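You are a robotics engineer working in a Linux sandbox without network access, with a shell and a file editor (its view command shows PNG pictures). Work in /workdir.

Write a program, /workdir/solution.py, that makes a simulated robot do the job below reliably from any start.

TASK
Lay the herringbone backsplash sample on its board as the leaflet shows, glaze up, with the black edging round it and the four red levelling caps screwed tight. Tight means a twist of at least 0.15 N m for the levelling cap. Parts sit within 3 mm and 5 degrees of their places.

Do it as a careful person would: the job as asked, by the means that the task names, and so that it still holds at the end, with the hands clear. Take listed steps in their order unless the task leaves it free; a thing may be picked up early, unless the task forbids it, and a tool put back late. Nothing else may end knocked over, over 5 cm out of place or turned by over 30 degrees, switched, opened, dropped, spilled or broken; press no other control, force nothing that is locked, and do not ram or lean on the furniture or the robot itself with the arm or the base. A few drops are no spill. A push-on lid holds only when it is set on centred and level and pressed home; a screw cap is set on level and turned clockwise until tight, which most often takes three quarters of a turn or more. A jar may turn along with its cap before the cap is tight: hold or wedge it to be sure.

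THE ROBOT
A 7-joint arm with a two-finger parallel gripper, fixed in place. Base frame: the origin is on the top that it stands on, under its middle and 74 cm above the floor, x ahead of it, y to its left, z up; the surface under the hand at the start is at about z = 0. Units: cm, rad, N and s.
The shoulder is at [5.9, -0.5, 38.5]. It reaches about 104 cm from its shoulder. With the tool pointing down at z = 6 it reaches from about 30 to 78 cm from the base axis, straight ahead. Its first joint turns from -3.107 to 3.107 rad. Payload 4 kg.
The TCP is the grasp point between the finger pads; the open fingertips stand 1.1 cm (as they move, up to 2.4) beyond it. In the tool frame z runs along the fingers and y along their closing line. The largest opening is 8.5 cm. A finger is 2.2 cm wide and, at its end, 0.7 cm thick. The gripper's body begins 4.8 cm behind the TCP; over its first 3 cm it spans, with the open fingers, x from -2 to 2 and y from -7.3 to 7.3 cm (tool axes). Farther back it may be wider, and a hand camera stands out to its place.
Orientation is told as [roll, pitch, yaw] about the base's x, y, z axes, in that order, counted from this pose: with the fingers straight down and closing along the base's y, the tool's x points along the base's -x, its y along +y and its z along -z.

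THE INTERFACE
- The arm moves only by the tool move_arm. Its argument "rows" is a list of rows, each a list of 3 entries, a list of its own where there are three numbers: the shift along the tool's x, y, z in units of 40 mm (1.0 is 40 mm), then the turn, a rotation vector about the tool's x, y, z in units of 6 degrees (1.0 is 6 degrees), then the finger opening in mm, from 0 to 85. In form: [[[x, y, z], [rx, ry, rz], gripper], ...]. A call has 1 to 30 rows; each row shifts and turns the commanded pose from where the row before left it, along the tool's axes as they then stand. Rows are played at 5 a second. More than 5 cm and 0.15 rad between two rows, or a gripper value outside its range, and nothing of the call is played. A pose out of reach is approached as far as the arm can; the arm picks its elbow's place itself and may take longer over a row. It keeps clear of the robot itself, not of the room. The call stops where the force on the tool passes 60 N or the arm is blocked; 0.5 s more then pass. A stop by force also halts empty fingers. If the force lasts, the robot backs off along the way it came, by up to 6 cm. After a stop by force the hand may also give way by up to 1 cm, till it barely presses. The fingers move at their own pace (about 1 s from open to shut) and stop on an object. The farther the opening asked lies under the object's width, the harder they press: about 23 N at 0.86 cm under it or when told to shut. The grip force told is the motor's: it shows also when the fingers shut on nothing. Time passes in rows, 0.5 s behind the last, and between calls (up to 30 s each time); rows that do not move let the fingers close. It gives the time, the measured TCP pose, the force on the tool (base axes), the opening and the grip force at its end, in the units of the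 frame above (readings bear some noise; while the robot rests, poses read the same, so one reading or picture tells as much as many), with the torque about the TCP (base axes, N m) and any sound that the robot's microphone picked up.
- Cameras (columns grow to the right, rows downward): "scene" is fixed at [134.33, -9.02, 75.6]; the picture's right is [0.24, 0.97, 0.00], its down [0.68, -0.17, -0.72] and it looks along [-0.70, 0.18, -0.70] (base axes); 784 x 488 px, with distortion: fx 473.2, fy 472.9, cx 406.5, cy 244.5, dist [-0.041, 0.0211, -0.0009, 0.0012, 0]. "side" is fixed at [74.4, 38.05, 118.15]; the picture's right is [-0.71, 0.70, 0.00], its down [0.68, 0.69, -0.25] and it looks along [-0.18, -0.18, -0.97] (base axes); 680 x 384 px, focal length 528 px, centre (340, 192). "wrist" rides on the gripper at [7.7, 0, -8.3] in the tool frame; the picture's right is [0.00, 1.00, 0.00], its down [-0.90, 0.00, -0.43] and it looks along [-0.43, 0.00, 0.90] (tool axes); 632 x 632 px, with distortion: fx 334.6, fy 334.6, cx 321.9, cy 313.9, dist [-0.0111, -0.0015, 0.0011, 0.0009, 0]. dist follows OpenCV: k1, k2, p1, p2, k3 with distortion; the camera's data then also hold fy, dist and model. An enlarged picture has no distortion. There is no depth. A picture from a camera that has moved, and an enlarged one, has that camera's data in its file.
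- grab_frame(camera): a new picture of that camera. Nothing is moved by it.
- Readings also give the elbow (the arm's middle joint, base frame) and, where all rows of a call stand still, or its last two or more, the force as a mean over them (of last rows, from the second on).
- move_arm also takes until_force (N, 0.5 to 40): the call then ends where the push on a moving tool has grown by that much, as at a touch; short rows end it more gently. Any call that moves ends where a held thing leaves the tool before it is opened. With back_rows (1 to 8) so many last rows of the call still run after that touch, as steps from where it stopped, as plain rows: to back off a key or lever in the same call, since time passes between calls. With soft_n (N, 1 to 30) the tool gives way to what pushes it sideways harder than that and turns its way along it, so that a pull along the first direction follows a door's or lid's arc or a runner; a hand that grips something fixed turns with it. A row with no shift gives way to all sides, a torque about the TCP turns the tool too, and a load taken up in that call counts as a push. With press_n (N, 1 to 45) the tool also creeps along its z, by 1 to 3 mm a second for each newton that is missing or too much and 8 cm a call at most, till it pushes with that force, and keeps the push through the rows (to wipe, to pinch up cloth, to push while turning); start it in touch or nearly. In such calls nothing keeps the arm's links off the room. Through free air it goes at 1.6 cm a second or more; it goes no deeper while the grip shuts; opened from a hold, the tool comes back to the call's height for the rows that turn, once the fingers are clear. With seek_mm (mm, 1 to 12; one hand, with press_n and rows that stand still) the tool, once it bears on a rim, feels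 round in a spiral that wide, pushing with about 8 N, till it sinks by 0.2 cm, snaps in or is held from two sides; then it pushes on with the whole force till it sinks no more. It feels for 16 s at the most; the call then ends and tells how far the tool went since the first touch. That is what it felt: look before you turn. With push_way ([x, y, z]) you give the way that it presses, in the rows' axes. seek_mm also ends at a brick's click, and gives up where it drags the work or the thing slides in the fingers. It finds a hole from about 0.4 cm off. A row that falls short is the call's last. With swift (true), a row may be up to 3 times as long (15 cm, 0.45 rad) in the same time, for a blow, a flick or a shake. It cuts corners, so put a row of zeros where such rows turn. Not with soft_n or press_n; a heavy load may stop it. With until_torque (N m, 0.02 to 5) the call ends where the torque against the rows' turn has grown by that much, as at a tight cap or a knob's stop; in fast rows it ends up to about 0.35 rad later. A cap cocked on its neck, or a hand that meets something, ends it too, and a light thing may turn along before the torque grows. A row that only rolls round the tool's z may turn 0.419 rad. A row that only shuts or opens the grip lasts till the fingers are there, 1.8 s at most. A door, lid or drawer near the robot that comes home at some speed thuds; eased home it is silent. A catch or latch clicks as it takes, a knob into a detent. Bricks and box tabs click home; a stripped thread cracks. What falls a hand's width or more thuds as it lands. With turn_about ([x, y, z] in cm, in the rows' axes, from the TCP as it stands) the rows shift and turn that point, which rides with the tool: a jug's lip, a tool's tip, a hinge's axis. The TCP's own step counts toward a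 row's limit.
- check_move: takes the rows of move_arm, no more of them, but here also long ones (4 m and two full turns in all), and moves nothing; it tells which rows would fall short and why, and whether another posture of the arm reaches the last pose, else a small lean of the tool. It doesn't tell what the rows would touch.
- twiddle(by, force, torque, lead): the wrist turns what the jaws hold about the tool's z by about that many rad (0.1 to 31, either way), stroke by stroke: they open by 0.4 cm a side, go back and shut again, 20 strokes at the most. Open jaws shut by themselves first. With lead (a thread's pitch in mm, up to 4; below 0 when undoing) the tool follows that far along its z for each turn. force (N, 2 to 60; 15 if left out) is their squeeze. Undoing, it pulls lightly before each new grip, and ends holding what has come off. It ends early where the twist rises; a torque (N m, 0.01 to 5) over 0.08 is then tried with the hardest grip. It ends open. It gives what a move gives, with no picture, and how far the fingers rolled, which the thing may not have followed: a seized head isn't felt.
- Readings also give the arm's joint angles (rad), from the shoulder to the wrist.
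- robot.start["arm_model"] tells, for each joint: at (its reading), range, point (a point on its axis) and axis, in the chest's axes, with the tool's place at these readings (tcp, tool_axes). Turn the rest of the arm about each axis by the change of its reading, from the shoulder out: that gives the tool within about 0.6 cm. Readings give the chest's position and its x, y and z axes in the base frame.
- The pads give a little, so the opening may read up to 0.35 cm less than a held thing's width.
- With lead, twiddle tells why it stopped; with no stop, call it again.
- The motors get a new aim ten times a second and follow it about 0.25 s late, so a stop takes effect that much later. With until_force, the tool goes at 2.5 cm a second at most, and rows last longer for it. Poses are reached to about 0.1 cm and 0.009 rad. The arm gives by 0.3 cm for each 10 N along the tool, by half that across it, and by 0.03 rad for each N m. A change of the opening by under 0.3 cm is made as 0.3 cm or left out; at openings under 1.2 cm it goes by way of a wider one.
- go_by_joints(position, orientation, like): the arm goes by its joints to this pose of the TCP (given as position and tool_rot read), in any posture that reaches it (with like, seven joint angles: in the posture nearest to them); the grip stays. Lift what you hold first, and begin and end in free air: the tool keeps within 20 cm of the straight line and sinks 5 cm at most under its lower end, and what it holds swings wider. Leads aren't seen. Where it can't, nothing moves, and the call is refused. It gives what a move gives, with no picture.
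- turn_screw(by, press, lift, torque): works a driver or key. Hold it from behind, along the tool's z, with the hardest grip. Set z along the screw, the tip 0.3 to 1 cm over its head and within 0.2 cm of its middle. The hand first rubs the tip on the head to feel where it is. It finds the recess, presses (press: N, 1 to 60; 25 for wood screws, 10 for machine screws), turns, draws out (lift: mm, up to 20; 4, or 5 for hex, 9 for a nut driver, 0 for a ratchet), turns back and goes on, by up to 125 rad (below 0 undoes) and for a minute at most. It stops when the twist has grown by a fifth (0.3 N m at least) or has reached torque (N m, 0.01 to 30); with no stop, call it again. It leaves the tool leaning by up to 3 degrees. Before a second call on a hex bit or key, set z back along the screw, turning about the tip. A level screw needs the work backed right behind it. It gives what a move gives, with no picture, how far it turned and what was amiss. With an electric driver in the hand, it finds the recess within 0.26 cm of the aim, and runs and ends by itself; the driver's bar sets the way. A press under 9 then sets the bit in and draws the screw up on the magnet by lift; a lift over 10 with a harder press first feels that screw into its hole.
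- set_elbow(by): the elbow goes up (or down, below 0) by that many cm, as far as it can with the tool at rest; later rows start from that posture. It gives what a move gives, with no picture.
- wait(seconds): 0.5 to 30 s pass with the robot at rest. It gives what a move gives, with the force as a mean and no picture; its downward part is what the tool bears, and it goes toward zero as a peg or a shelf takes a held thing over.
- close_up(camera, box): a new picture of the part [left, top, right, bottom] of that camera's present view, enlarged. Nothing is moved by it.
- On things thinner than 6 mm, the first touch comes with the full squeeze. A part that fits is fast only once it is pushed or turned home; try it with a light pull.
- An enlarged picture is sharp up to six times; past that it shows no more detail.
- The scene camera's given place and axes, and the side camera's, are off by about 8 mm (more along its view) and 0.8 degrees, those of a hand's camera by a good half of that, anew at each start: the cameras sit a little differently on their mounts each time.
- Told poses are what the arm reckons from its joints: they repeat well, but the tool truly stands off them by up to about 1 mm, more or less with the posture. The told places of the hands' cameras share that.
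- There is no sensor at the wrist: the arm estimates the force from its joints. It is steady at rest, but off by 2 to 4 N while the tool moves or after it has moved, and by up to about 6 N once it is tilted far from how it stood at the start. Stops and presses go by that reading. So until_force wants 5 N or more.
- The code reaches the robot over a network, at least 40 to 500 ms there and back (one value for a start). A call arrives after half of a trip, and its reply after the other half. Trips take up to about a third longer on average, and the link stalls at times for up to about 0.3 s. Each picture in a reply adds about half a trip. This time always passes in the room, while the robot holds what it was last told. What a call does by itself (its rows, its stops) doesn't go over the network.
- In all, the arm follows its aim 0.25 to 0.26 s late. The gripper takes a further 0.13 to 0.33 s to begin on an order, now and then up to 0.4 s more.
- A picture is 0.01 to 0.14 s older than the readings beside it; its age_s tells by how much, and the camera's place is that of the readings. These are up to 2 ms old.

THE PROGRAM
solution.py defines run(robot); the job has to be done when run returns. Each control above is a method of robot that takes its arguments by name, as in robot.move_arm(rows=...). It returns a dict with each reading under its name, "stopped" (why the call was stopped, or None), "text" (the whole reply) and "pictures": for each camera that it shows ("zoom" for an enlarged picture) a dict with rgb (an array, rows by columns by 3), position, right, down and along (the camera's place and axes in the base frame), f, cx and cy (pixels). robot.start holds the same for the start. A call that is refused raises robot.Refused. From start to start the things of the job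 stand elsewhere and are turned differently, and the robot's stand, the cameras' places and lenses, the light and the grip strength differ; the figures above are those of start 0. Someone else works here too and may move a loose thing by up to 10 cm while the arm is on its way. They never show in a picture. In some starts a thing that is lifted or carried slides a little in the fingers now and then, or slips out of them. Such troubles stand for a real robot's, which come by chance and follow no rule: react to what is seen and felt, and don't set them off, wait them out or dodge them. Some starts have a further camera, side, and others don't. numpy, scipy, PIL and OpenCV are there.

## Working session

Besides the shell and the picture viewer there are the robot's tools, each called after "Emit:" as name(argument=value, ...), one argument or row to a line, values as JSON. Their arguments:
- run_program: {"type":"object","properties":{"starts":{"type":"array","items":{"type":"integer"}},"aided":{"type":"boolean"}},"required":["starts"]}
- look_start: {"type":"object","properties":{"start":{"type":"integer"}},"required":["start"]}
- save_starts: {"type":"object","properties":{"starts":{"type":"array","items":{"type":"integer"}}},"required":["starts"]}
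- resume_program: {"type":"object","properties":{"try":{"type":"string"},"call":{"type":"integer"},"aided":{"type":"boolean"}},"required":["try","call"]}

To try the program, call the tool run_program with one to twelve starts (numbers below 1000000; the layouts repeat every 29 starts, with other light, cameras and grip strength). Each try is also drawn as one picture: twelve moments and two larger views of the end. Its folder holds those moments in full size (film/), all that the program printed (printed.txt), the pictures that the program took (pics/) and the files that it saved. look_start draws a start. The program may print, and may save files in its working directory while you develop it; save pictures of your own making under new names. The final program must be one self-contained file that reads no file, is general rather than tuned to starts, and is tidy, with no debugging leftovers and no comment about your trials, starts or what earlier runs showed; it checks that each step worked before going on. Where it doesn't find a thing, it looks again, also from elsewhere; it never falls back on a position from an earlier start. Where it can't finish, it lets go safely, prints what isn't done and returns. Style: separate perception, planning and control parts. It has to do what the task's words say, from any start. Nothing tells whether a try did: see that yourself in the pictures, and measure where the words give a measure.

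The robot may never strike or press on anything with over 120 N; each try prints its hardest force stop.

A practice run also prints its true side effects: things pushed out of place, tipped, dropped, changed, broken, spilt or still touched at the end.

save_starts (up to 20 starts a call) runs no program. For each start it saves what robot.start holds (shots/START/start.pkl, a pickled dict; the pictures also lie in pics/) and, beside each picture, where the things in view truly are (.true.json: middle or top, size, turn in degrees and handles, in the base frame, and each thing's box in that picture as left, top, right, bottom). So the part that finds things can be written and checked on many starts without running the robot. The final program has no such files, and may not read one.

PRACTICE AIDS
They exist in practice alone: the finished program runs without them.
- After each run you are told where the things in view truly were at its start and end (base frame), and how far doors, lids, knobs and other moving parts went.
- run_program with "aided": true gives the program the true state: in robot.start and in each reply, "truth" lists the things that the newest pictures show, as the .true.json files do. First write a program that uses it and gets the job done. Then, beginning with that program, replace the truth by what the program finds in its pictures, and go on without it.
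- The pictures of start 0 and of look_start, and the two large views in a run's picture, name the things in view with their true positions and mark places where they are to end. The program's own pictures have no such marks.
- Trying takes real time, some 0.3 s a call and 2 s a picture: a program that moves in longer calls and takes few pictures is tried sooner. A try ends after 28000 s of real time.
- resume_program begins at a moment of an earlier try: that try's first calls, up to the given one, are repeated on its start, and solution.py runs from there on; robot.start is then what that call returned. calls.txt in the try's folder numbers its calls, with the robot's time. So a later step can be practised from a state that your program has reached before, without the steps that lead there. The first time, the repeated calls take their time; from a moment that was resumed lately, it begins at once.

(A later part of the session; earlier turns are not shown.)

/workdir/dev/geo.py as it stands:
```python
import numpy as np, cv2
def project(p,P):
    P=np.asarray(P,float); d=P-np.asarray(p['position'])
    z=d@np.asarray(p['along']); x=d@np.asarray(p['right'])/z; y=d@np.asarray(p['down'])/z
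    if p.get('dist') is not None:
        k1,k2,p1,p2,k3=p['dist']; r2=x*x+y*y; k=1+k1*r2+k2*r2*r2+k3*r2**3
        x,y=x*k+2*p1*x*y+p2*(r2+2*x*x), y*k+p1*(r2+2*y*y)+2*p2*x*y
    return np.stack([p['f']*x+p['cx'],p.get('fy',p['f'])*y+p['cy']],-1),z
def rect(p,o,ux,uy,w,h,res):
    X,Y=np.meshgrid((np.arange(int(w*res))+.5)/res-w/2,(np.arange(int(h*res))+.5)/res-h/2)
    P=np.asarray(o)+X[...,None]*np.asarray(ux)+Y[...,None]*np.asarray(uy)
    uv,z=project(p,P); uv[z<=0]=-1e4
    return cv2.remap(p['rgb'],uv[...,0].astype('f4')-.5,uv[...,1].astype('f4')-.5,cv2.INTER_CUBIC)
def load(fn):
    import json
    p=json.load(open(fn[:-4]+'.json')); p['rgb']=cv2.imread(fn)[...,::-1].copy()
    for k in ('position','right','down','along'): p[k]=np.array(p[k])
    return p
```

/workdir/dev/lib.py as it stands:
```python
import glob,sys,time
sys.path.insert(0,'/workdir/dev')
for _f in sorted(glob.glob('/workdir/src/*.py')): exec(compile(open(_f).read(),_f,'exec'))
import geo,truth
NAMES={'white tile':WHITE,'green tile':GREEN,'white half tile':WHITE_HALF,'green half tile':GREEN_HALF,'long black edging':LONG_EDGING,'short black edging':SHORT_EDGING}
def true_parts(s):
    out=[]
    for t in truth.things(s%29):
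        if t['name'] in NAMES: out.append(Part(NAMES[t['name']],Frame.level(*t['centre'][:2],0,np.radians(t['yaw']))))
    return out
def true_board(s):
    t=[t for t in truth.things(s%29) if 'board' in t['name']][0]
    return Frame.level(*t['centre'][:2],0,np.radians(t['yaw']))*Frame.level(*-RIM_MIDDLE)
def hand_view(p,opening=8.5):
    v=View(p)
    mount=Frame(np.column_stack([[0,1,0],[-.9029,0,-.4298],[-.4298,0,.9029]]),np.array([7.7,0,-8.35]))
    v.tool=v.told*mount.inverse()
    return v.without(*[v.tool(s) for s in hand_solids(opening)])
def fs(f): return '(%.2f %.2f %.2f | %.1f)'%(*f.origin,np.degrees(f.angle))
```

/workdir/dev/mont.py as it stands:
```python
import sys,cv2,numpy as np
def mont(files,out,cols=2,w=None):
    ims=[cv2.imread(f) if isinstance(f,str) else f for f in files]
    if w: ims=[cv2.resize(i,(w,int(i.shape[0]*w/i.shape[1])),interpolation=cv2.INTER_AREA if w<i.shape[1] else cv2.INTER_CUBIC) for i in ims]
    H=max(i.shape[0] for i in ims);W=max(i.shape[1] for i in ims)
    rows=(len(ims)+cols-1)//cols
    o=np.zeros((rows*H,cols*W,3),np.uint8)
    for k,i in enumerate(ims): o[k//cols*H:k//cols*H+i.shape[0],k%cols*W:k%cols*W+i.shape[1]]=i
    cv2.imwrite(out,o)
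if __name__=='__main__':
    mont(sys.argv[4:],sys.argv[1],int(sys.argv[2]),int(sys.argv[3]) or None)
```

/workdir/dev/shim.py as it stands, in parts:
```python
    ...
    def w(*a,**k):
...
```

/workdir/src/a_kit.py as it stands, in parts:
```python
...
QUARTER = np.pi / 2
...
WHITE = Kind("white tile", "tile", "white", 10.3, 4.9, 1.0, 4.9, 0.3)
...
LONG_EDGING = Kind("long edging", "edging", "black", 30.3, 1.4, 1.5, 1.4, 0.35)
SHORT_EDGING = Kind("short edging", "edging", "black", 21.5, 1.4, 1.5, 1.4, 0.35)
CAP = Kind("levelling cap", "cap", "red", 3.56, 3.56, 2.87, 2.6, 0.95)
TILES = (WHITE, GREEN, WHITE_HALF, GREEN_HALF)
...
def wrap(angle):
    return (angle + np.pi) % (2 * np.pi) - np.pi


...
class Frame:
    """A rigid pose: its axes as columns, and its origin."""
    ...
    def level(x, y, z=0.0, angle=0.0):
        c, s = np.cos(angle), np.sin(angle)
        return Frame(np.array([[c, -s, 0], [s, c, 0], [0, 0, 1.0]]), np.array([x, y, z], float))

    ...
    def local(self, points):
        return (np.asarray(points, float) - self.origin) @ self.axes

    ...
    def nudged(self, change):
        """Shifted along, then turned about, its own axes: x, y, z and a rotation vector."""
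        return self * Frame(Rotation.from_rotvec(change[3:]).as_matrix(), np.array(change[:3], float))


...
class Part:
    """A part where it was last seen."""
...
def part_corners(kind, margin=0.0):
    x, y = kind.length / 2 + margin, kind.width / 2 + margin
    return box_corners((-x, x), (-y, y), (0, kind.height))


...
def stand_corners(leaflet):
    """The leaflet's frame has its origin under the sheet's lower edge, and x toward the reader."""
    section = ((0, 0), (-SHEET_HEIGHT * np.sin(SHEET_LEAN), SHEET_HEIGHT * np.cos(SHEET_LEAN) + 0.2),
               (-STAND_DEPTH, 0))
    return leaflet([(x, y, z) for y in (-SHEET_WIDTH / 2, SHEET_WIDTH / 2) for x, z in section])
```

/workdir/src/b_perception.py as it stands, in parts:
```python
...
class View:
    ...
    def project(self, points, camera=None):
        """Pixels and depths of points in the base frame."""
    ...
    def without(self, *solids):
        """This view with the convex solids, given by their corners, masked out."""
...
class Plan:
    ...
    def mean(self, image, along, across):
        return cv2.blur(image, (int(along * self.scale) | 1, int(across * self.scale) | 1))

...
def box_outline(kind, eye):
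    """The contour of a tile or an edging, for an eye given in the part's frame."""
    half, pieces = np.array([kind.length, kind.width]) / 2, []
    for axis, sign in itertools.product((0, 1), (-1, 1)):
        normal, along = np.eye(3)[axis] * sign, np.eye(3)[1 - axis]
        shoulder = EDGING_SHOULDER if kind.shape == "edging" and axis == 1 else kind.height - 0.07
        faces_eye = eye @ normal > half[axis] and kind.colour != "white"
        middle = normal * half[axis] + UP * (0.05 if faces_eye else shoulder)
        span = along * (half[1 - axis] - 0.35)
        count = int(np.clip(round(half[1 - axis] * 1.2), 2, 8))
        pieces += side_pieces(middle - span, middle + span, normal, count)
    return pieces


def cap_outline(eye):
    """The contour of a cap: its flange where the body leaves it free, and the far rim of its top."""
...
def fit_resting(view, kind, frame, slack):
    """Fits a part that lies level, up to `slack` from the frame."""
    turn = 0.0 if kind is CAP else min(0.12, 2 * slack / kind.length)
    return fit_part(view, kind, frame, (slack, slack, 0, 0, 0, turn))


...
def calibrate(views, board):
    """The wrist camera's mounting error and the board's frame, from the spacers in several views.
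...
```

```bash
cd /workdir/runs/012_start0; wc -l log.txt ../../src/*; sed -n 1,118p log.txt | grep -v -e 'truth$' -e go_by -e 'pic wrist' | cut -c1-210
```

```text
  1047 log.txt
   212 ../../src/a_kit.py
   569 ../../src/b_perception.py
   452 ../../src/c_planning.py
   154 ../../src/d_control.py
   258 ../../src/e_job.py
  2692 total
> survey 
 > sweep  0
  #1 move_ t1 <49.12 -22.51 42.00 h-3.14 p-0.00 r0.00> F[-0.4, 0.4, -0.3] M0.02 w8.51 q3 0.53 q7 -2.47  
    truth white half tile [35.4, 32.6, 0.5] y-53.0 t0; green half tile [26.8, 21.4, 0.5] y145.0 t0;
    truth green half tile [35.1, 42.9, 0.5] y-54.0 t0; short black edging [29.6, 45.3, 0.8] y132.0 t0; short black edging [25.4, 49.6, 0.8] y135.0 t0;
 = sweep -> [9] 
 #20 pic scene w8.51
 = find_board  -> (53.97 16.96 0.00|139.2) 
 = find_leaflet  -> (46.47 -3.29 0.00|43.5) [3.2s]
 > calibrate 
  #21 move_ t40 <54.90 17.46 19.21 h0.31 p-0.00 r0.00> F[-0.9, 0.9, -0.6] M0.02 w8.51 q3 0.34 q7 0.20  
    truth tile sample board [53.0, 16.8, 2.1] y139.0 t0;
  #23 move_ t43 <53.97 16.45 14.46 h1.60 p0.00 r0.00> F[-0.5, -0.4, -0.6] M-0.03 w8.51 q3 -0.04 q7 1.24  
    truth tile sample board [53.0, 16.8, 2.1] y139.0 t0;
  #25 move_ t49 <52.98 18.62 9.65 h-1.00 p-0.00 r0.00> F[-0.1, 0.1, -0.1] M0.10 w8.51 q3 0.61 q7 -0.79  
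  #26 set_e t51 <53.00 18.64 9.68 h-1.00 p-0.00 r0.00> F[0.6, 1.3, 0.4] M0.10 w8.51 q3 0.26 q7 -1.10  
    truth tile sample board [53.0, 16.8, 2.1] y139.0 t0;
  = find_board  -> (53.89 17.05 -0.00|139.1) 
  = calibrate  -> [[-0.378, -0.106, -0.051, -0.006, -0.007, -0.006], (53.61 17.66 -0.00|139.3), 96] 
 = find_leaflet  -> (46.61 -2.84 0.00|44.0) [2.8s]
 > take_stock 
     white half tile(35.14 32.68 0.00|126.8) 6.00
     levelling cap(43.10 37.41 -0.00|0.0) 6.00
     levelling cap(48.46 41.80 -0.00|0.0) 6.00
     white tile(75.50 4.21 0.00|119.7) 5.00
     white half tile(42.51 46.97 0.00|42.0) 5.00
     levelling cap(22.98 11.60 -0.00|0.0) 4.53
     levelling cap(19.22 24.69 -0.00|0.0) 4.00
     green tile(69.36 -3.10 -0.00|145.1) 3.94
     green half tile(34.86 42.99 -0.00|36.2) 3.75
     short edging(29.49 45.45 0.00|42.3) 3.70
     short edging(25.49 49.61 0.00|44.8) 3.35
     green tile(63.98 -11.53 -0.00|145.0) 3.27
     green half tile(26.37 21.59 -0.00|54.9) 2.92
     green tile(64.64 -26.31 -0.00|125.1) 2.39
     white tile(86.67 -7.60 -0.00|136.1) 2.00
     white tile(84.48 12.24 0.00|143.9) 2.00
     long edging(10.25 44.36 0.00|32.1) 1.80
     green tile(83.13 -14.94 -0.00|143.0) 1.50
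     white tile(94.71 -3.15 0.00|149.9) 1.00
> lay  white tile at (-10.8, 0.0) on the board
 = next_move  -> LAY white tile(75.50 4.21 0.00|119.7) hold<0.00 0.00 2.39 h-3.14 p-0.00 r0.00> o6.3 -> (61.83 10.59 1.60|-130.7) c1.8 
 > confirm  white tile(75.50 4.21 0.00|119.7) <75.50 4.21 2.39 h-1.05 p0.00 r-0.00>
  #28 move_ t63 <74.60 5.63 11.60 h-1.05 p-0.00 r-0.00> F[-0.5, 0.6, -0.1] M0.03 w8.51 q3 0.29 q7 -1.02  
    truth white tile [75.7, 4.0, 0.5] y119.0 t0;
  > update  view29
     gone green tile(69.36 -3.10 -0.00|145.1)
 = confirm -> True 
 = next_move  -> LAY white tile(75.73 4.09 -0.00|119.6) hold<0.00 0.00 2.39 h-3.14 p-0.00 r0.00> o6.3 -> (61.83 10.59 1.60|-130.7) c1.8 
 > carry  LAY white tile(75.73 4.09 -0.00|119.6) hold<0.00 0.00 2.39 h-3.14 p-0.00 r0.00> o6.3 -> (61.83 10.59 1.60|-130.7) c1.8
  > pick  LAY white tile(75.73 4.09 -0.00|119.6) hold<0.00 0.00 2.39 h-3.14 p-0.00 r0.00> o6.3 -> (61.83 10.59 1.60|-130.7) c1.8
   #30 move_ t65 <75.77 4.04 7.52 h-1.06 p0.00 r-0.01> F[-0.4, 1.4, -0.3] M0.08 w8.51 q3 0.29 q7 -1.01  
   #31 move_ t67 <75.76 4.03 7.58 h-1.05 p0.01 r-0.01> F[-0.9, 0.7, -0.1] M0.08 w6.34 q3 0.29 q7 -1.01  
   #32 move_ t70 <75.77 4.04 2.39 h-1.05 p0.01 r-0.01> F[-0.1, 0.9, 0.0] M0.13 w6.34 q3 0.29 q7 -1.01  
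   #33 move_ t72 <75.77 4.04 2.46 h-1.05 p0.01 r-0.01> F[-0.7, 1.6, 0.5] M0.02 w4.86 q3 0.29 q7 -1.01  
   #34 move_ t74 <75.76 4.09 7.53 h-1.05 p0.01 r-0.01> F[-0.2, 0.4, -1.6] M0.11 w4.86 q3 0.29 q7 -1.01  
  #35 move_ t78 <62.11 10.33 7.58 h0.86 p-0.01 r0.00> F[-0.6, -0.5, -0.2] M-0.02 w4.86 q3 -0.14 q7 0.56  
    truth white tile [62.0, 10.2, 5.6] y-131.0 t1;
  > hold_in  view36 white tile <0.00 0.00 2.39 h-3.14 p-0.00 r0.00>
   = fit_part view36 white tile (62.08 10.31 5.13|-130.6 lean0.007) [0.300, 0.030, 0.020, 0.002, 0.004, 0.003] [0] -> Fit(62.06 10.29 5.13|-130.6 lean0.008) s1.00/0.56 
   = fit_part view36 white tile (62.08 10.31 5.13|-130.6 lean0.007) [1.500, 0.100, 0.400, 0.020, 0.200, 0.020] [0, 2, 4] -> Fit(62.13 10.36 5.08|-130.5 lean0.037) s0.92/0.67 
  = hold_in -> <-0.03 0.00 2.40 h3.14 p0.00 r-0.00> 
  #37 move_ t79 <62.05 10.44 7.19 h0.86 p0.00 r-0.00> F[-0.6, 0.8, -1.1] M0.00 w4.86 q3 -0.14 q7 0.55  
  #38 move_ t82 <61.82 10.58 4.72 h0.86 p0.00 r-0.00> F[-0.3, -0.5, -1.1] M0.06 w4.86 q3 -0.13 q7 0.55  
  #39 move_ t83 <61.83 10.58 4.75 h0.86 p0.00 r-0.00> F[-0.3, -0.4, -0.1] M0.06 w5.76 q3 -0.13 q7 0.55  
  > seat  white tile(61.83 10.59 1.60|-130.7) white tile at (-10.8, 0.0) on the board
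   #40 move_ t84 <61.85 10.62 7.48 h0.86 p0.00 r-0.00> F[-0.6, 0.8, -1.1] M-0.15 w5.76 q3 -0.14 q7 0.55  
   #41 move_ t86 <60.65 9.23 13.34 h0.86 p0.00 r-0.00> F[-0.1, -0.2, -0.9] M0.02 w5.73 q3 -0.16 q7 0.57  
   #42 move_ t88 <60.65 9.25 13.30 h0.86 p0.00 r-0.00> F[-0.3, -0.3, -0.9] M0.03 w8.51 q3 -0.16 q7 0.57  
     truth white tile [61.7, 10.5, 2.1] y-131.0 t0;
   = fit_board view43 (53.61 17.66 -0.00|139.3) 0.200 -> Fit(53.56 17.59 -0.00|139.4) s1.00/0.77 
   = fit_resting view43 white tile (61.83 10.59 1.60|-130.7) 0.600 -> Fit(61.75 10.62 1.60|-130.3) s1.00/1.00 
   > rise_of  white tile(61.75 10.62 1.60|-130.3) white tile at (-10.8, 0.0) on the board 0.860
    #44 move_ t89 <61.78 10.60 7.44 h0.86 p-0.00 r0.00> F[-0.3, 0.8, -0.6] M0.18 w8.51 q3 -0.14 q7 0.55  
    #45 move_ t91 <61.74 10.59 7.47 h0.86 p-0.00 r0.00> F[-0.7, 1.0, -0.8] M0.14 w2.37 q3 -0.14 q7 0.55  
    #46 move_ t94 <61.80 10.60 4.96 h0.86 p-0.00 r0.00> F[-1.0, -0.1, 0.0] M0.18 w2.37 q3 -0.14 q7 0.55 stopped in row 10: the force on the tool changed by as much as was asked; the commanded pose now lies on t
    #47 move_ t95 <61.76 10.64 7.49 h0.86 p-0.00 r0.00> F[-1.4, 0.0, -1.6] M-0.24 w2.37 q3 -0.15 q7 0.55  
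   = rise_of -> -0.023 
> lay  white tile at (5.4, -5.4) on the board
 = next_move  -> SLIDE white tile(84.58 12.28 0.00|143.7) hold<-0.33 -0.33 3.61 h-2.35 p0.25 r-0.00> o1.6 -> (75.58 7.78 0.00|143.7) c30.1 
 > confirm  white tile(84.58 12.28 0.00|143.7) <85.04 12.35 3.61 h0.15 p0.25 r0.00>
  #48 move_ t98 <80.30 11.70 10.98 h0.15 p0.25 r-0.00> F[0.1, 0.2, -1.6] M-0.19 w2.37 q3 0.02 q7 0.01  
  #49 move_ t100 <80.25 11.69 10.95 h0.15 p0.25 r-0.00> F[-0.4, 0.2, -2.2] M-0.02 w8.51 q3 0.02 q7 0.01  
    truth white tile [84.6, 12.1, 0.5] y-37.0 t0;
  > update  view50
```

View /workdir/runs/012_start0/film.png

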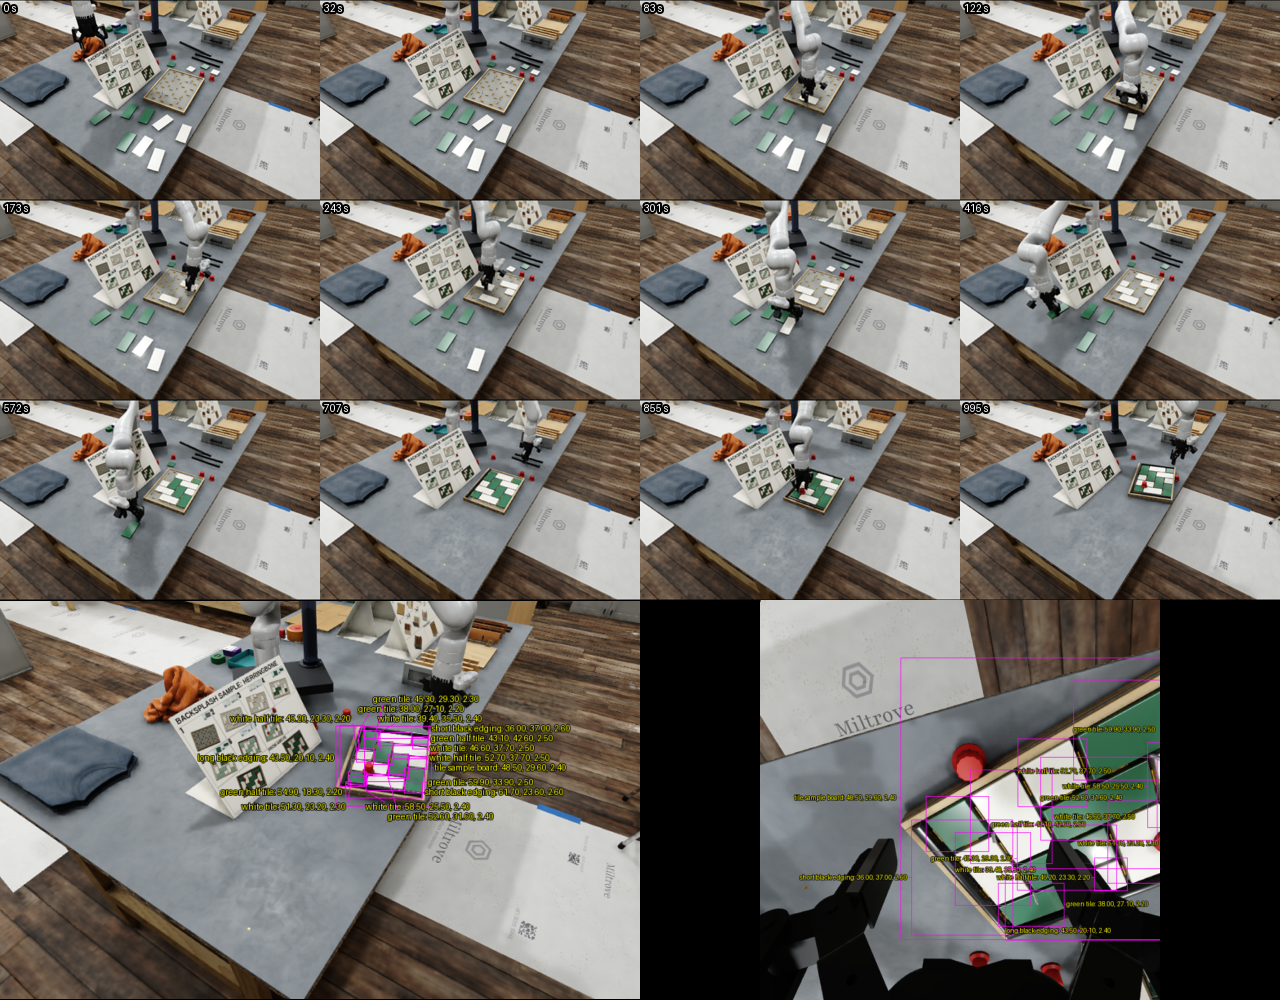

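```bash
cd /workdir/runs/012_start0; n=$(grep -n '> lay  levelling' log.txt | head -1 | cut -d: -f1); sed -n "$((n+14)),$((n+44))p" log.txt | grep -v -e 'truth' | cut -c1-250; grep -A14 -B1 'rose' texts.txt | head -30 | cut -c1-400; grep -e '= rise_of' -e '^ *!' log.txt | tr '\n' ' ' | cut -c1-900; grep -c gone log.txt
```

```text
   #434 move_ t794 <43.39 37.21 3.40 h0.52 p-0.00 r0.00> F[-1.2, -0.6, 0.0] M0.08 w4.00 q3 -0.07 q7 -0.34  
   #435 move_ t796 <43.38 37.21 3.42 h0.52 p-0.00 r0.00> F[-1.1, -0.7, 0.3] M0.07 w2.69 q3 -0.07 q7 -0.34  
   #436 move_ t798 <43.37 37.25 8.56 h0.52 p-0.00 r0.00> F[-1.2, -0.2, -1.3] M-0.12 w2.69 q3 -0.08 q7 -0.34  
  #437 move_ t801 <56.34 8.27 8.51 h0.34 p-0.00 r-0.00> F[-1.2, 1.5, 1.0] M-0.01 w2.69 q3 -0.10 q7 0.07  
  #438 pic wrist w2.69
  > hold_in  view438 levelling cap <0.00 0.00 3.32 h0.52 p-0.00 r0.00>
   = fit_part view438 levelling cap (56.33 8.24 5.18|-10.6 lean0.006) [0.300, 0.030, 0.020, 0.002, 0.004, 0.003] [0] -> Fit(56.45 8.24 5.17|-10.6 lean0.006) s1.00/0.45 
   = fit_part view438 levelling cap (56.33 8.24 5.18|-10.6 lean0.006) [1.500, 0.100, 0.400, 0.020, 0.200, 0.020] [0, 2, 4] -> Fit(56.39 8.27 5.14|-10.6 lean0.031) s1.00/0.45 
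  = hold_in -> <-0.12 -0.03 3.33 h-5.76 p0.00 r-0.00> 
  #439 move_ t803 <56.10 8.30 8.20 h0.34 p0.00 r0.00> F[-0.5, 0.1, -0.2] M-0.01 w2.69 q3 -0.10 q7 0.07  
  > screw  LAY levelling cap(43.39 37.28 -0.00|0.0) hold<0.00 0.00 3.32 h0.52 p-0.00 r0.00> o4.0 -> (56.24 8.28 2.60|-10.7) c0.4 <56.11 8.28 5.93 h0.34 p0.00 r-0.00>
   #440 move_ t805 <56.12 8.23 6.52 h0.34 p0.00 r-0.00> F[0.8, 2.1, -2.9] M-0.01 w2.69 q3 -0.09 q7 0.07 stopped in row 8: the force on the tool changed by as much as was asked; the commanded pose now lies on the ro 
   #441 twidd t855 <56.16 8.25 6.32 h-2.81 p-0.01 r0.00> F[0.3, 0.0, -0.2] M-0.03 w4.06 q3 0.67 q7 -2.28  
   #442 twidd t909 <56.12 8.26 6.21 h-0.52 p0.01 r0.01> F[-1.2, -0.7, -1.2] M0.05 w4.06 q3 0.13 q7 -0.52 the twist at the wrist rose to the torque asked for 
    #443 move_ t910 <56.12 8.26 6.21 h-0.52 p0.01 r0.01> F[-0.7, -0.6, -0.6] M0.15 w2.69 q3 0.13 q7 -0.52  
    #444 move_ t912 <56.13 8.26 6.21 h-0.54 p0.01 r0.01> F[-2.0, 0.3, 1.5] M-0.14 w2.69 q3 0.13 q7 -0.53 stopped in row 3: the torque grew by the amount asked; the commanded pose is now the measured one 
    #445 wait t913 <56.13 8.26 6.21 h-0.54 p0.01 r0.01> F[-1.3, 0.3, 0.3] M0.17 w2.69 q3 0.13 q7 -0.53  
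    #446 move_ t914 <56.12 8.26 6.21 h-0.54 p0.01 r0.01> F[-2.1, 0.0, 0.4] M0.06 w4.00 q3 0.13 q7 -0.53  
    #447 wait t916 <56.13 8.26 6.21 h-0.54 p0.01 r0.01> F[-2.1, 0.1, 0.4] M0.05 w4.00 q3 0.13 q7 -0.53  
   = try_twist  -> [0.120, 0.014] 
  > seat  levelling cap(56.24 8.28 2.60|-10.7) levelling cap at (-8.1, 5.4) on the board
   #448 move_ t917 <56.11 8.25 7.52 h-0.54 p0.01 r0.01> F[-0.5, 1.0, -0.9] M-0.18 w4.00 q3 0.14 q7 -0.53  
   #449 move_ t918 <54.71 9.17 16.16 h-0.54 p0.01 r0.00> F[0.3, 1.1, -0.4] M0.00 w4.00 q3 0.18 q7 -0.58  
   #450 move_ t920 <54.63 9.17 16.13 h-0.54 p0.01 r0.00> F[-0.4, 1.5, -0.2] M-0.01 w8.51 q3 0.18 q7 -0.58  
   #451 pic wrist w8.51
   = fit_board view451 (53.61 17.66 -0.00|139.3) 0.200 -> Fit(53.54 17.68 -0.00|139.3) s1.00/0.97 
   = fit_resting view451 levelling cap (56.24 8.28 2.60|-10.7) 0.600 -> Fit(56.14 8.29 2.60|-10.7) s1.00/1.00 
   > rise_of  levelling cap(56.14 8.29 2.60|-10.7) levelling cap at (-8.1, 5.4) on the board -0.540
    #452 move_ t922 <56.26 8.23 7.49 h-0.54 p0.00 r-0.00> F[-0.4, -0.5, 0.6] M0.00 w8.51 q3 0.15 q7 -0.54  
strokes: 5
stopped: the twist at the wrist rose to the torque asked for
#444 time: 911.6
position: [56.08, 8.18, 6.21]
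tool_rot: [-0.009, 0.014, 2.602]
contact_force: [-2.0, 0.3, 1.5]
moment: [-0.42, -0.21, -0.14]
gripper_width: 2.69
gripper_force: 22.8
joint angles: [0.244, 0.925, 0.134, 1.662, -0.202, 0.552, -0.531]
elbow: [38.8, 7.6, 63.69]
joints allow a turn about the tool's z of: [3.316, -4.712]
chest position: [-0.02, 0.0, 38.48]
chest axes: [[1.0, 0.0, 0.0], [0.0, 1.0, 0.0], [0.0, 0.0, 1.0]]
stopped in row 3: the torque grew by the amount asked; the commanded pose is now the measured one
#445 time: 913.1
   = rise_of -> -0.023     = rise_of -> -0.003     = rise_of -> -0.003   ! slide the fingers did not come down on the tile  ! confirm a move was stopped: it fell short    = rise_of -> -0.013    ! pick the fingers met something beside the part  ! carry the fingers met something beside the part   ! pick the fingers did not close on the part  ! carry the fingers did not close on the part    = rise_of -> -0.013    ! pick the fingers did not close on the part  ! carry the fingers did not close on the part    = rise_of -> 0.007     = rise_of -> 0.007     = rise_of -> -0.013     = rise_of -> 0.017     = rise_of -> 0.017   ! confirm a move was stopped: it fell short    = rise_of -> 0.017     = rise_of -> 0.007     = rise_of -> 0.497     = rise_of -> -0.093     = rise_of -> -0.073     = rise_of -> -0.383   ! confirm a move was stopped: it fell short  ! confirm a move was stopped: stopped in row 6
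8
```

```bash
cd /workdir/runs/012_start0; grep -v -e 'truth$' log.txt | head -830 | grep -B7 -e '^ *! slide' -e '^ *! pick' -e '^ *! confirm' | grep -v -e '> pick' -e '> carry' -e '> slide' | cut -c1-175 | sed 's/stopped in row/SIR/; s/the force on.*//'; grep -e gone -e moved -e '  new' log.txt | head -20
```

```text
     moved (83.13 -14.94 -0.00|143.0) green tile(82.78 -14.75 -0.00|143.4)
 = confirm -> True 
 = next_move  -> SLIDE white tile(86.84 -7.82 -0.00|136.2) hold<-0.06 -0.05 3.65 h-2.47 p0.40 r-0.00> o1.6 -> (76.34 1.18 0.00|136.2) c33.8 
  #103 move_ t198 <86.89 -7.86 7.69 h-0.09 p0.39 r-0.00> F[-0.4, 0.0, -0.8] M0.01 w8.51 q3 0.06 q7 0.04  
  #104 move_ t200 <86.84 -7.85 7.75 h-0.10 p0.40 r-0.00> F[-0.7, 0.6, -0.9] M0.13 w1.60 q3 0.06 q7 0.03  
  #105 move_ t203 <87.13 -7.86 3.63 h-0.10 p0.40 r0.00> F[-0.8, 0.4, 4.8] M0.16 w1.60 q3 0.06 q7 0.04  
 ! slide the fingers did not come down on the tile
--
  #110 move_ t211 <87.07 -7.90 7.70 h-0.10 p0.39 r-0.00> F[-0.2, 0.2, -0.6] M0.00 w8.51 q3 0.06 q7 0.03  
  #111 move_ t213 <87.10 -7.89 7.77 h-0.10 p0.40 r-0.00> F[-0.5, 0.4, -0.7] M0.02 w1.60 q3 0.06 q7 0.03  
  #112 move_ t216 <87.22 -7.89 3.63 h-0.10 p0.40 r-0.00> F[-2.4, -0.5, 0.5] M0.22 w1.60 q3 0.06 q7 0.03 SIR 10: 
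  #113 move_ t222 <75.46 1.09 3.63 h-0.09 p0.42 r-0.00> F[2.1, -2.2, 6.7] M0.20 w1.60 q3 0.10 q7 -0.07  
 = next_move  -> LAY white tile(75.06 1.18 0.00|137.7) hold<-2.10 0.00 2.39 h3.14 p-0.00 r0.00> o6.3 -> (54.16 10.07 1.60|-130.7) c4.5 
 > confirm  white tile(75.06 1.18 0.00|137.7) <76.61 -0.23 2.39 h-0.74 p-0.00 r0.00>
  #114 move_ t223 <75.07 1.31 7.02 h-0.09 p0.40 r0.00> F[-0.8, -0.3, -0.4] M0.04 w1.60 q3 0.10 q7 -0.07  
 ! confirm a move was stopped: it fell short
--
 = confirm -> True 
 = next_move  -> LAY white tile(75.99 -3.30 -0.00|146.1) hold<0.00 0.00 2.39 h-3.14 p-0.00 r0.00> o6.3 -> (45.39 24.72 1.60|-130.7) c0.9 
   #149 move_ t290 <75.96 -3.42 7.45 h-0.59 p-0.00 r-0.00> F[-1.9, 1.0, -0.1] M-0.02 w8.51 q3 0.15 q7 -0.49  
   #150 move_ t292 <76.00 -3.35 7.42 h-0.59 p-0.00 r-0.00> F[-1.4, -0.4, 0.0] M-0.11 w6.34 q3 0.15 q7 -0.49  
   #151 move_ t295 <76.03 -3.36 2.77 h-0.59 p-0.00 r-0.00> F[-1.1, 1.5, 1.1] M0.09 w6.37 q3 0.15 q7 -0.49 SIR 11: 
  ! pick the fingers met something beside the part
--
   #156 move_ t301 <76.03 -3.31 7.47 h-0.60 p-0.00 r0.01> F[-1.1, -0.8, 0.6] M0.03 w8.51 q3 0.14 q7 -0.49  
   #157 move_ t303 <76.01 -3.30 7.49 h-0.60 p-0.00 r0.01> F[-1.3, 0.0, -0.1] M0.10 w6.34 q3 0.14 q7 -0.49  
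   #158 move_ t306 <76.03 -3.26 2.75 h-0.60 p-0.00 r0.00> F[-3.1, 0.1, 5.0] M-0.08 w6.40 q3 0.14 q7 -0.49  
   #159 move_ t308 <76.35 -3.36 3.32 h-0.60 p0.00 r0.01> F[1.2, 1.8, 8.2] M0.04 w3.14 q3 0.14 q7 -0.49  
   #160 move_ t310 <76.34 -3.31 3.30 h-0.60 p0.00 r0.01> F[-0.2, 0.8, 0.3] M0.00 w6.34 q3 0.14 q7 -0.49  
  ! pick the fingers did not close on the part
--
   #186 move_ t352 <35.47 32.67 7.47 h0.64 p-0.00 r0.00> F[-1.4, -0.4, -0.3] M0.03 w8.48 q3 -0.05 q7 -0.27  
   #187 move_ t354 <35.45 32.65 7.49 h0.64 p0.00 r0.00> F[-1.5, -0.5, -0.3] M0.03 w6.27 q3 -0.05 q7 -0.27  
   #188 move_ t357 <35.49 32.61 2.43 h0.64 p0.00 r0.00> F[-2.2, 0.7, -0.5] M0.02 w6.27 q3 -0.04 q7 -0.28  
   #189 move_ t358 <35.48 32.61 2.45 h0.64 p0.00 r0.00> F[-2.1, 0.7, -0.5] M0.03 w3.36 q3 -0.04 q7 -0.28  
   #190 move_ t360 <35.48 32.61 2.45 h0.64 p0.00 r0.00> F[-2.3, 0.6, -0.4] M0.02 w6.27 q3 -0.04 q7 -0.28  
  ! pick the fingers did not close on the part
--
  #304 move_ t553 <83.27 -14.77 7.72 h-0.19 p0.25 r-0.00> F[-0.6, -0.6, -0.6] M0.14 w8.51 q3 0.03 q7 0.01  
  #305 move_ t555 <83.23 -14.77 7.66 h-0.19 p0.25 r0.01> F[-0.6, -0.2, -0.5] M0.01 w1.60 q3 0.02 q7 0.02  
  #306 move_ t558 <83.21 -14.77 3.61 h-0.19 p0.25 r0.01> F[0.3, 0.7, 0.6] M-0.02 w1.60 q3 0.02 q7 0.02 SIR 10: 
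  #307 move_ t561 <76.22 -11.99 3.61 h-0.19 p0.26 r-0.00> F[2.8, -1.0, 6.6] M-0.03 w1.60 q3 0.02 q7 -0.01  
 = next_move  -> LAY green tile(75.26 -11.69 0.00|143.0) hold<-2.10 0.00 2.39 h3.14 p-0.00 r0.00> o6.3 -> (42.17 16.76 1.60|139.3) c4.7 
 > confirm  green tile(75.26 -11.69 0.00|143.0) <76.94 -12.96 2.39 h-0.65 p-0.00 r0.00>
  #308 move_ t563 <75.73 -11.74 6.94 h-0.19 p0.25 r-0.00> F[0.1, 0.0, -1.1] M-0.09 w1.60 q3 0.02 q7 -0.01  
 ! confirm a move was stopped: it fell short
     gone green tile(69.36 -3.10 -0.00|145.1)
     moved (75.56 7.65 0.00|143.7) white tile(76.02 7.95 -0.00|152.8)
     new green tile(69.35 -3.26 -0.00|145.2) 0.67
     moved (35.14 32.68 0.00|126.8) white half tile(35.49 32.57 -0.00|127.0)
     moved (26.37 21.59 -0.00|54.9) green half tile(26.67 20.93 -0.00|55.0)
     gone levelling cap(19.22 24.69 -0.00|0.0)
     new levelling cap(19.12 24.74 -0.00|0.0) 0.73
     moved (83.13 -14.94 -0.00|143.0) green tile(82.78 -14.75 -0.00|143.4)
     moved (75.06 1.18 0.00|137.7) white tile(75.41 1.17 -0.00|138.1)
     gone green tile(69.35 -3.26 -0.00|145.2)
     moved (75.20 -3.26 0.00|149.8) white tile(75.99 -3.30 -0.00|146.1)
     moved (75.95 -3.31 -0.00|146.1) white tile(76.43 -2.83 -0.00|142.6)
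     new green tile(69.22 -3.50 -0.00|142.0) 0.67
     new white half tile(29.25 37.26 -0.00|130.7) 1.00
     gone white half tile(35.40 32.63 -0.00|127.1)
     moved (75.26 -11.69 0.00|143.0) green tile(75.93 -11.94 -0.00|142.4)
     gone green half tile(26.85 21.36 -0.00|55.2)
     new green half tile(26.92 21.36 -0.00|54.7) 0.83
     new levelling cap(49.22 44.95 0.00|-0.0) 0.90
     gone levelling cap(48.67 41.90 -0.00|0.0)
```

```bash
cd /workdir/dev; cat >> lib.py <<'EOF'
import pickle,re,os
def run_views(run):
    """n -> View (calibrated, hand masked) for the wrist pictures of a run"""
    d=f'/workdir/runs/{run}'; st=sorted(glob.glob(d+'/stock*.pkl')); err=pickle.load(open(st[0],'rb'))['error'] if st else np.zeros(6)
    calls=[(int(m[1]),float(m[2])) for m in re.finditer(r'#(\d+) pic wrist w([\d.]+)',open(d+'/log.txt').read())]
    files=[f for f in sorted(glob.glob(d+'/pics/*_wrist.png'),key=lambda f:int(os.path.basename(f).split('_')[0])) if not os.path.basename(f).startswith('000')]
    class Lazy(dict):
        def __missing__(self,n):
            i=[c[0] for c in calls].index(n); v=hand_view(geo.load(files[i]),calls[i][1]); v.camera=v.told.nudged(err); v.n=n; return v
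    L=Lazy(); L.ns=[c[0] for c in calls]; L.widths=dict(calls); assert len(files)==len(calls),(len(files),len(calls)); return L
def stock(run):
    s=pickle.load(open(sorted(glob.glob(f'/workdir/runs/{run}/stock*.pkl'),key=lambda f:int(re.findall(r'\d+',f)[-1]))[0],'rb'))
    K={k.name:k for k in (*TILES,LONG_EDGING,SHORT_EDGING,CAP)}
    return Frame(**s['board']),Frame(**s['leaflet']),[Part(K[n],Frame(**f)) for n,f in s['loose']],s
def draw_fit(view,kind,frame,size=300,pad=1.2):
    eye=frame.local(view.camera.origin); P=cap_outline(eye) if kind is CAP else box_outline(kind,eye)
    c=view.project(frame(part_corners(kind,pad)))[0]; lo,hi=c.min(0),c.max(0); z=size/(hi-lo).max()
    M=np.array([[z,0,-lo[0]*z],[0,z,-lo[1]*z]]); im=view.rgb*(0.6+0.4*(view.open[...,None]>0))
    im=cv2.warpAffine(im.astype(np.uint8)[...,::-1].copy(),M,(size,size),flags=cv2.INTER_CUBIC)
    for pts,_ in P:
        for u in view.project(frame(pts[[0,3,6]]))[0]: cv2.circle(im,tuple(np.rint((u-lo)*z).astype(int).tolist()),1,(255,0,255),-1)
    return im
EOF
cat > t6.py <<'EOF'
from lib import *
import mont
V=run_views('012_start0'); b,l,P,s=stock('012_start0'); ims=[]
T=[p for p in true_parts(0) if p.kind.colour=='green']
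for n in V.ns:
    if n>230 or V.widths[n]<8: continue
    v=V[n].without(stand_corners(l))
    for p in T:
        f=fit_resting(v,p.kind,p.frame,1.0); f=fit_resting(v,p.kind,f.frame,.2)
        if f.sighted>.9 and f.support<.8 and n>27:
            print(n,fs(p.frame),fs(f.frame),'%.2f %.2f'%(f.support,f.sighted)); im=draw_fit(v,p.kind,p.frame,360); cv2.putText(im,'%d %.2f'%(n,f.support),(2,15),0,.5,(0,255,255)); ims.append(im)
mont.mont(ims[:10],'m1.png',5)
EOF
python3 t6.py
```

```text
29 (69.40 -3.20 0.00 | 145.0) (69.37 -3.00 -0.00 | 145.1) 0.50 1.00
43 (69.40 -3.20 0.00 | 145.0) (69.48 -3.04 -0.00 | 145.3) 0.47 0.94
58 (69.40 -3.20 0.00 | 145.0) (69.35 -3.26 -0.00 | 145.2) 0.67 1.00
79 (35.10 42.90 0.00 | -54.0) (35.10 42.90 -0.00 | -53.7) 0.75 1.00
81 (35.10 42.90 0.00 | -54.0) (35.04 42.93 -0.00 | -53.7) 0.75 1.00
81 (26.80 21.40 0.00 | 145.0) (26.70 21.11 -0.00 | 144.9) 0.75 1.00
148 (69.40 -3.20 0.00 | 145.0) (68.45 -4.03 -0.00 | 140.0) 0.50 1.00
155 (69.40 -3.20 0.00 | 145.0) (68.42 -4.04 0.00 | 139.8) 0.56 1.00
164 (69.40 -3.20 0.00 | 145.0) (69.21 -3.51 -0.00 | 141.7) 0.67 1.00
185 (35.10 42.90 0.00 | -54.0) (35.01 42.93 -0.00 | -53.8) 0.75 1.00
185 (26.80 21.40 0.00 | 145.0) (26.81 21.33 -0.00 | 145.3) 0.75 1.00
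194 (35.10 42.90 0.00 | -54.0) (35.04 42.94 -0.00 | -53.9) 0.75 1.00
194 (26.80 21.40 0.00 | 145.0) (26.69 21.14 -0.00 | 145.0) 0.75 1.00
196 (35.10 42.90 0.00 | -54.0) (34.87 43.04 -0.00 | -53.7) 0.75 1.00
```

View /workdir/dev/m1.png

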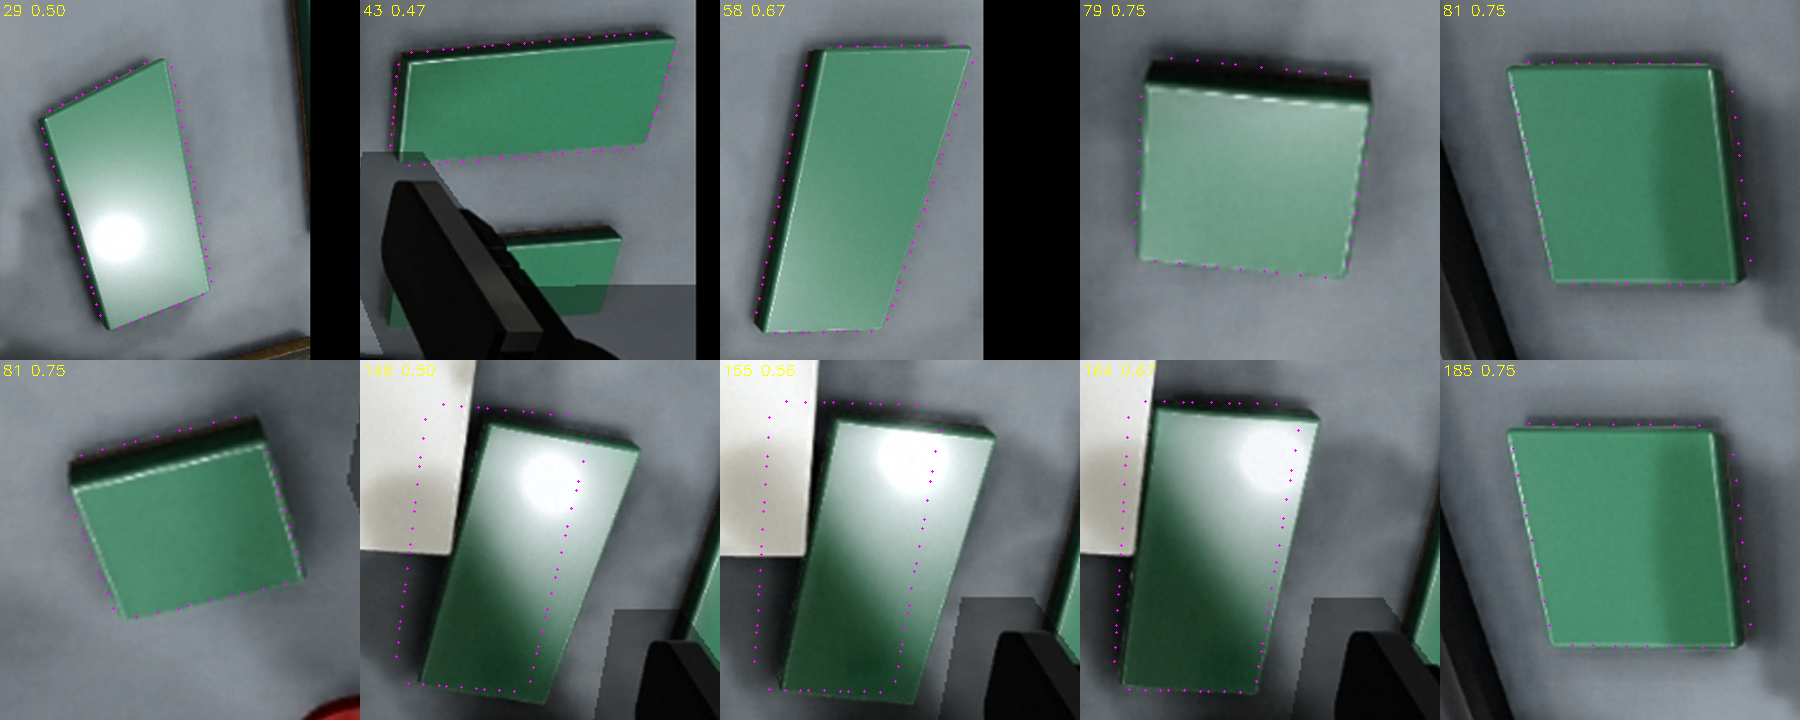

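```bash
cd /workdir; python3 - <<'EOF'
p='src/b_perception.py'; s=open(p).read()
s=s.replace("""        faces_eye = eye @ normal > half[axis] and kind.colour != "white"
""","""        faces_eye = eye @ normal > half[axis] and kind.shape == "edging"
""")
s=s.replace('''    """The contour of a tile or an edging, for an eye given in the part's frame."""''','''    """The edges of a tile's top face, or an edging's contour, for an eye given in the part's frame."""''')
open(p,'w').write(s)
EOF
cd dev; cat > t6.py <<'EOF'
from lib import *
np.set_printoptions(precision=4,suppress=True,linewidth=200)
V=run_views('012_start0'); b,l,P,s=stock('012_start0'); ims=[]
close=[V[n] for n in V.ns[9:12]]; far=[V[n] for n in V.ns[:9]]
for vs in (close,close+far,far):
    e,bb,k=calibrate(vs,b); print(e,fs(bb),np.degrees(bb.angle),k)
e,bb,k=calibrate(close+far,b)
T=true_parts(0)
for p in T:
    if p.kind.shape=='edging': p.frame=p.frame*Frame.level(0,0,0,QUARTER)
R={}
for n in V.ns:
    if n>140 or V.widths[n]<8: continue
    v=V[n]; v.camera=v.told.nudged(e); v=v.without(stand_corners(l))
    for i,p in enumerate(T):
        if p.kind is WHITE and n>30: continue
        f=fit_resting(v,p.kind,p.frame,1.0); f=fit_resting(v,p.kind,f.frame,.2)
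        if f.sighted>.9 and np.linalg.norm(f.frame.origin-p.frame.origin)<.8: R.setdefault(i,[]).append((*(f.frame.origin-p.frame.origin)[:2],np.degrees(wrap(f.frame.angle-p.frame.angle)),f.support,n))
for i,r in R.items():
    r=np.array(r); print(T[i].kind.name.ljust(16),len(r),r.mean(0)[:3].round(2),r.std(0)[:3].round(2),np.sort(r[:,3]).round(2)[:5])
EOF
python3 t6.py
```

```text
[-0.379  -0.1065 -0.0512 -0.0059 -0.0071 -0.0054] (53.61 17.66 -0.00 | 139.3) 139.3092736205151 96
[-0.3614 -0.0916 -0.05   -0.0051 -0.0085 -0.0004] (53.62 17.66 -0.00 | 139.0) 139.00689635206453 224
[-0.2711 -0.0263 -0.0674 -0.0036 -0.0096 -0.0001] (53.65 17.64 -0.00 | 139.0) 138.9693933730461 129
white tile       2 [ 0.08  0.13 -0.19] [0.05 0.05 0.05] [1. 1.]
green tile       8 [-0.01  0.14 -0.16] [0.02 0.04 0.07] [0.83 0.88 1.   1.   1.  ]
green tile       2 [ 0.09  0.1  -0.13] [0.03 0.04 0.02] [1. 1.]
green tile       3 [-0.01  0.16  0.  ] [0.02 0.05 0.15] [1. 1. 1.]
white tile       5 [0.03 0.06 0.4 ] [0.02 0.03 0.06] [1. 1. 1. 1. 1.]
white half tile  9 [ 0.03  0.09 -0.35] [0.05 0.05 0.08] [1. 1. 1. 1. 1.]
green half tile  7 [-0.02  0.05  0.04] [0.03 0.05 0.17] [1. 1. 1. 1. 1.]
green tile       3 [ 0.03  0.1  -0.18] [0.02 0.01 0.31] [0.83 1.   1.  ]
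white tile       2 [0.   0.05 0.55] [0.02 0.04 0.05] [1. 1.]
white tile       1 [ 0.03  0.05 -0.44] [0. 0. 0.] [1.]
white half tile  6 [ 0.08  0.14 -0.29] [0.03 0.03 0.07] [1. 1. 1. 1. 1.]
green half tile  7 [ 0.02  0.02 -0.31] [0.04 0.05 0.19] [1. 1. 1. 1. 1.]
short edging     5 [ 0.    0.13 -0.35] [0.19 0.2  0.34] [0.6  0.95 0.95 1.   1.  ]
short edging     4 [ 0.1   0.   -1.25] [0.05 0.07 0.84] [0.7  0.75 1.   1.  ]
long edging      2 [-0.02  0.11 -0.13] [0.01 0.01 0.05] [0.8  0.95]
```

```bash
cd /workdir/dev; n=$(grep -n '> lay  long' ../runs/012_start0/log.txt | head -1 | cut -d: -f1); sed -n "$n,$((n+125))p" ../runs/012_start0/log.txt | grep -e 'pic wr' -e fit_ -e '= rise' -e 'truth.*edging' -e '> carry' -e stopped | sed 's/\[0[^]]*\] \[0[^]]*\]//; s/stopped in row.*/STOP/; s/\(green\|white\|tile sample\)[^;]*;//g' | cut -c1-190
```

```text
    truth long black edging [10.3, 44.3, 0.8] y-58.0 t0;
  #358 pic wrist w8.48
 > carry  LAY long edging(10.27 44.36 0.00|32.0) hold<0.00 0.00 2.77 h0.00 p-0.00 r0.00> o2.8 -> (45.99 8.79 1.60|-40.7) c1.7
    truth    long black edging [46.0, 8.7, 5.9] y-131.0 t0;
  #365 pic wrist w1.41
   = fit_part view365 long edging (46.01 8.79 5.18|-40.8 lean0.003)  -> Fit(46.01 8.79 5.18|-40.8 lean0.003) s0.62/0.40 
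   = fit_part view365 long edging (46.01 8.79 5.18|-40.8 lean0.003)  -> Fit(46.04 8.82 5.38|-39.7 lean0.160) s0.62/0.40 
     truth    long black edging [46.0, 8.7, 2.7] y-131.0 t1;
   #372 pic wrist w8.51
   = fit_board view372 (53.61 17.66 -0.00|139.3) 0.200 -> Fit(53.57 17.77 -0.00|139.2) s1.00/0.90 
   = fit_resting view372 long edging (45.99 8.79 1.60|-40.7) 0.600 -> Fit(45.92 8.70 1.60|-40.7) s0.85/1.00 
    #375 move_ t682 <38.25 15.25 5.59 h-0.71 p-0.00 r0.00> F[0.2, 0.4, 2.2] M0.10 w0.00 q3 -0.04 q7 -1.27 STOP
    #378 move_ t688 <53.50 2.25 5.99 h-0.71 p-0.00 r0.00> F[-0.8, 0.2, 1.2] M0.06 w0.00 q3 -0.12 q7 -0.92 STOP
   = rise_of -> 0.497 
    truth short black edging [29.6, 45.3, 0.8] y132.0 t0; short black edging [25.4, 49.6, 0.8] y135.0 t0;
  #383 pic wrist w8.51
 > carry  LAY short edging(29.60 45.38 -0.00|42.1) hold<0.00 0.00 2.77 h0.00 p-0.00 r0.00> o2.8 -> (64.34 8.06 1.60|49.3) c1.0
    truth   short black edging [64.4, 8.1, 5.5] y139.0 t0;
  #390 pic wrist w1.41
   = fit_part view390 short edging (64.38 8.17 4.90|49.3 lean0.003)  -> Fit(64.37 8.19 4.90|49.4 lean0.003) s0.44/0.45 
   = fit_part view390 short edging (64.38 8.17 4.90|49.3 lean0.003)  -> Fit(64.35 8.20 4.83|49.4 lean0.006) s0.73/0.55 
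     truth   short black edging [64.4, 8.0, 2.4] y139.0 t0;
   #397 pic wrist w8.51
   = fit_board view397 (53.61 17.66 -0.00|139.3) 0.200 -> Fit(53.52 17.59 -0.00|139.4) s0.96/0.62 
   = fit_resting view397 short edging (64.34 8.06 1.60|49.3) 0.600 -> Fit(63.95 8.42 1.60|49.6) s0.75/1.00 
    #400 move_ t732 <59.39 3.05 5.44 h0.86 p-0.00 r0.00> F[-0.9, 0.5, 0.1] M0.02 w0.00 q3 -0.18 q7 0.61 STOP
    #403 move_ t738 <68.55 13.82 5.40 h0.86 p0.00 r0.00> F[-1.4, -1.4, 1.2] M0.18 w0.00 q3 -0.19 q7 0.53 STOP
   = rise_of -> -0.093 
    truth short black edging [25.4, 49.6, 0.8] y135.0 t0;
  #407 pic wrist w8.51
 > carry  LAY short edging(25.38 49.67 0.00|44.9) hold<0.00 0.00 2.77 h0.00 p-0.00 r0.00> o2.8 -> (42.52 26.83 1.60|49.3) c0.6
    truth  short black edging [42.5, 26.7, 5.8] y139.0 t0;
  #414 pic wrist w1.41
   = fit_part view414 short edging (42.42 26.75 5.15|49.1)  -> Fit(42.42 26.76 5.15|49.1) s0.67/0.45 
   = fit_part view414 short edging (42.42 26.75 5.15|49.1)  -> Fit(42.40 26.77 5.04|48.9 lean0.093) s0.80/0.50 
     truth  short black edging [42.6, 26.9, 2.4] y139.0 t0;
   #421 pic wrist w8.51
   = fit_board view421 (53.61 17.66 -0.00|139.3) 0.200 -> Fit(53.64 17.67 -0.00|139.3) s1.00/0.57 
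   = fit_resting view421 short edging (42.52 26.83 1.60|49.3) 0.600 -> Fit(42.71 26.25 1.60|49.5) s0.70/1.00 
```

```bash
cd /workdir/dev; cat > t7.py <<'EOF'
from lib import *
import mont
V=run_views('012_start0'); b,l,P,s=stock('012_start0')
ims=[V[n].rgb.astype(np.uint8)[...,::-1].copy() for n in (358,365,372,383,390,397)]
mont.mont(ims,'m1.png',3)
EOF
python3 t7.py
```

```text
(no output)
```

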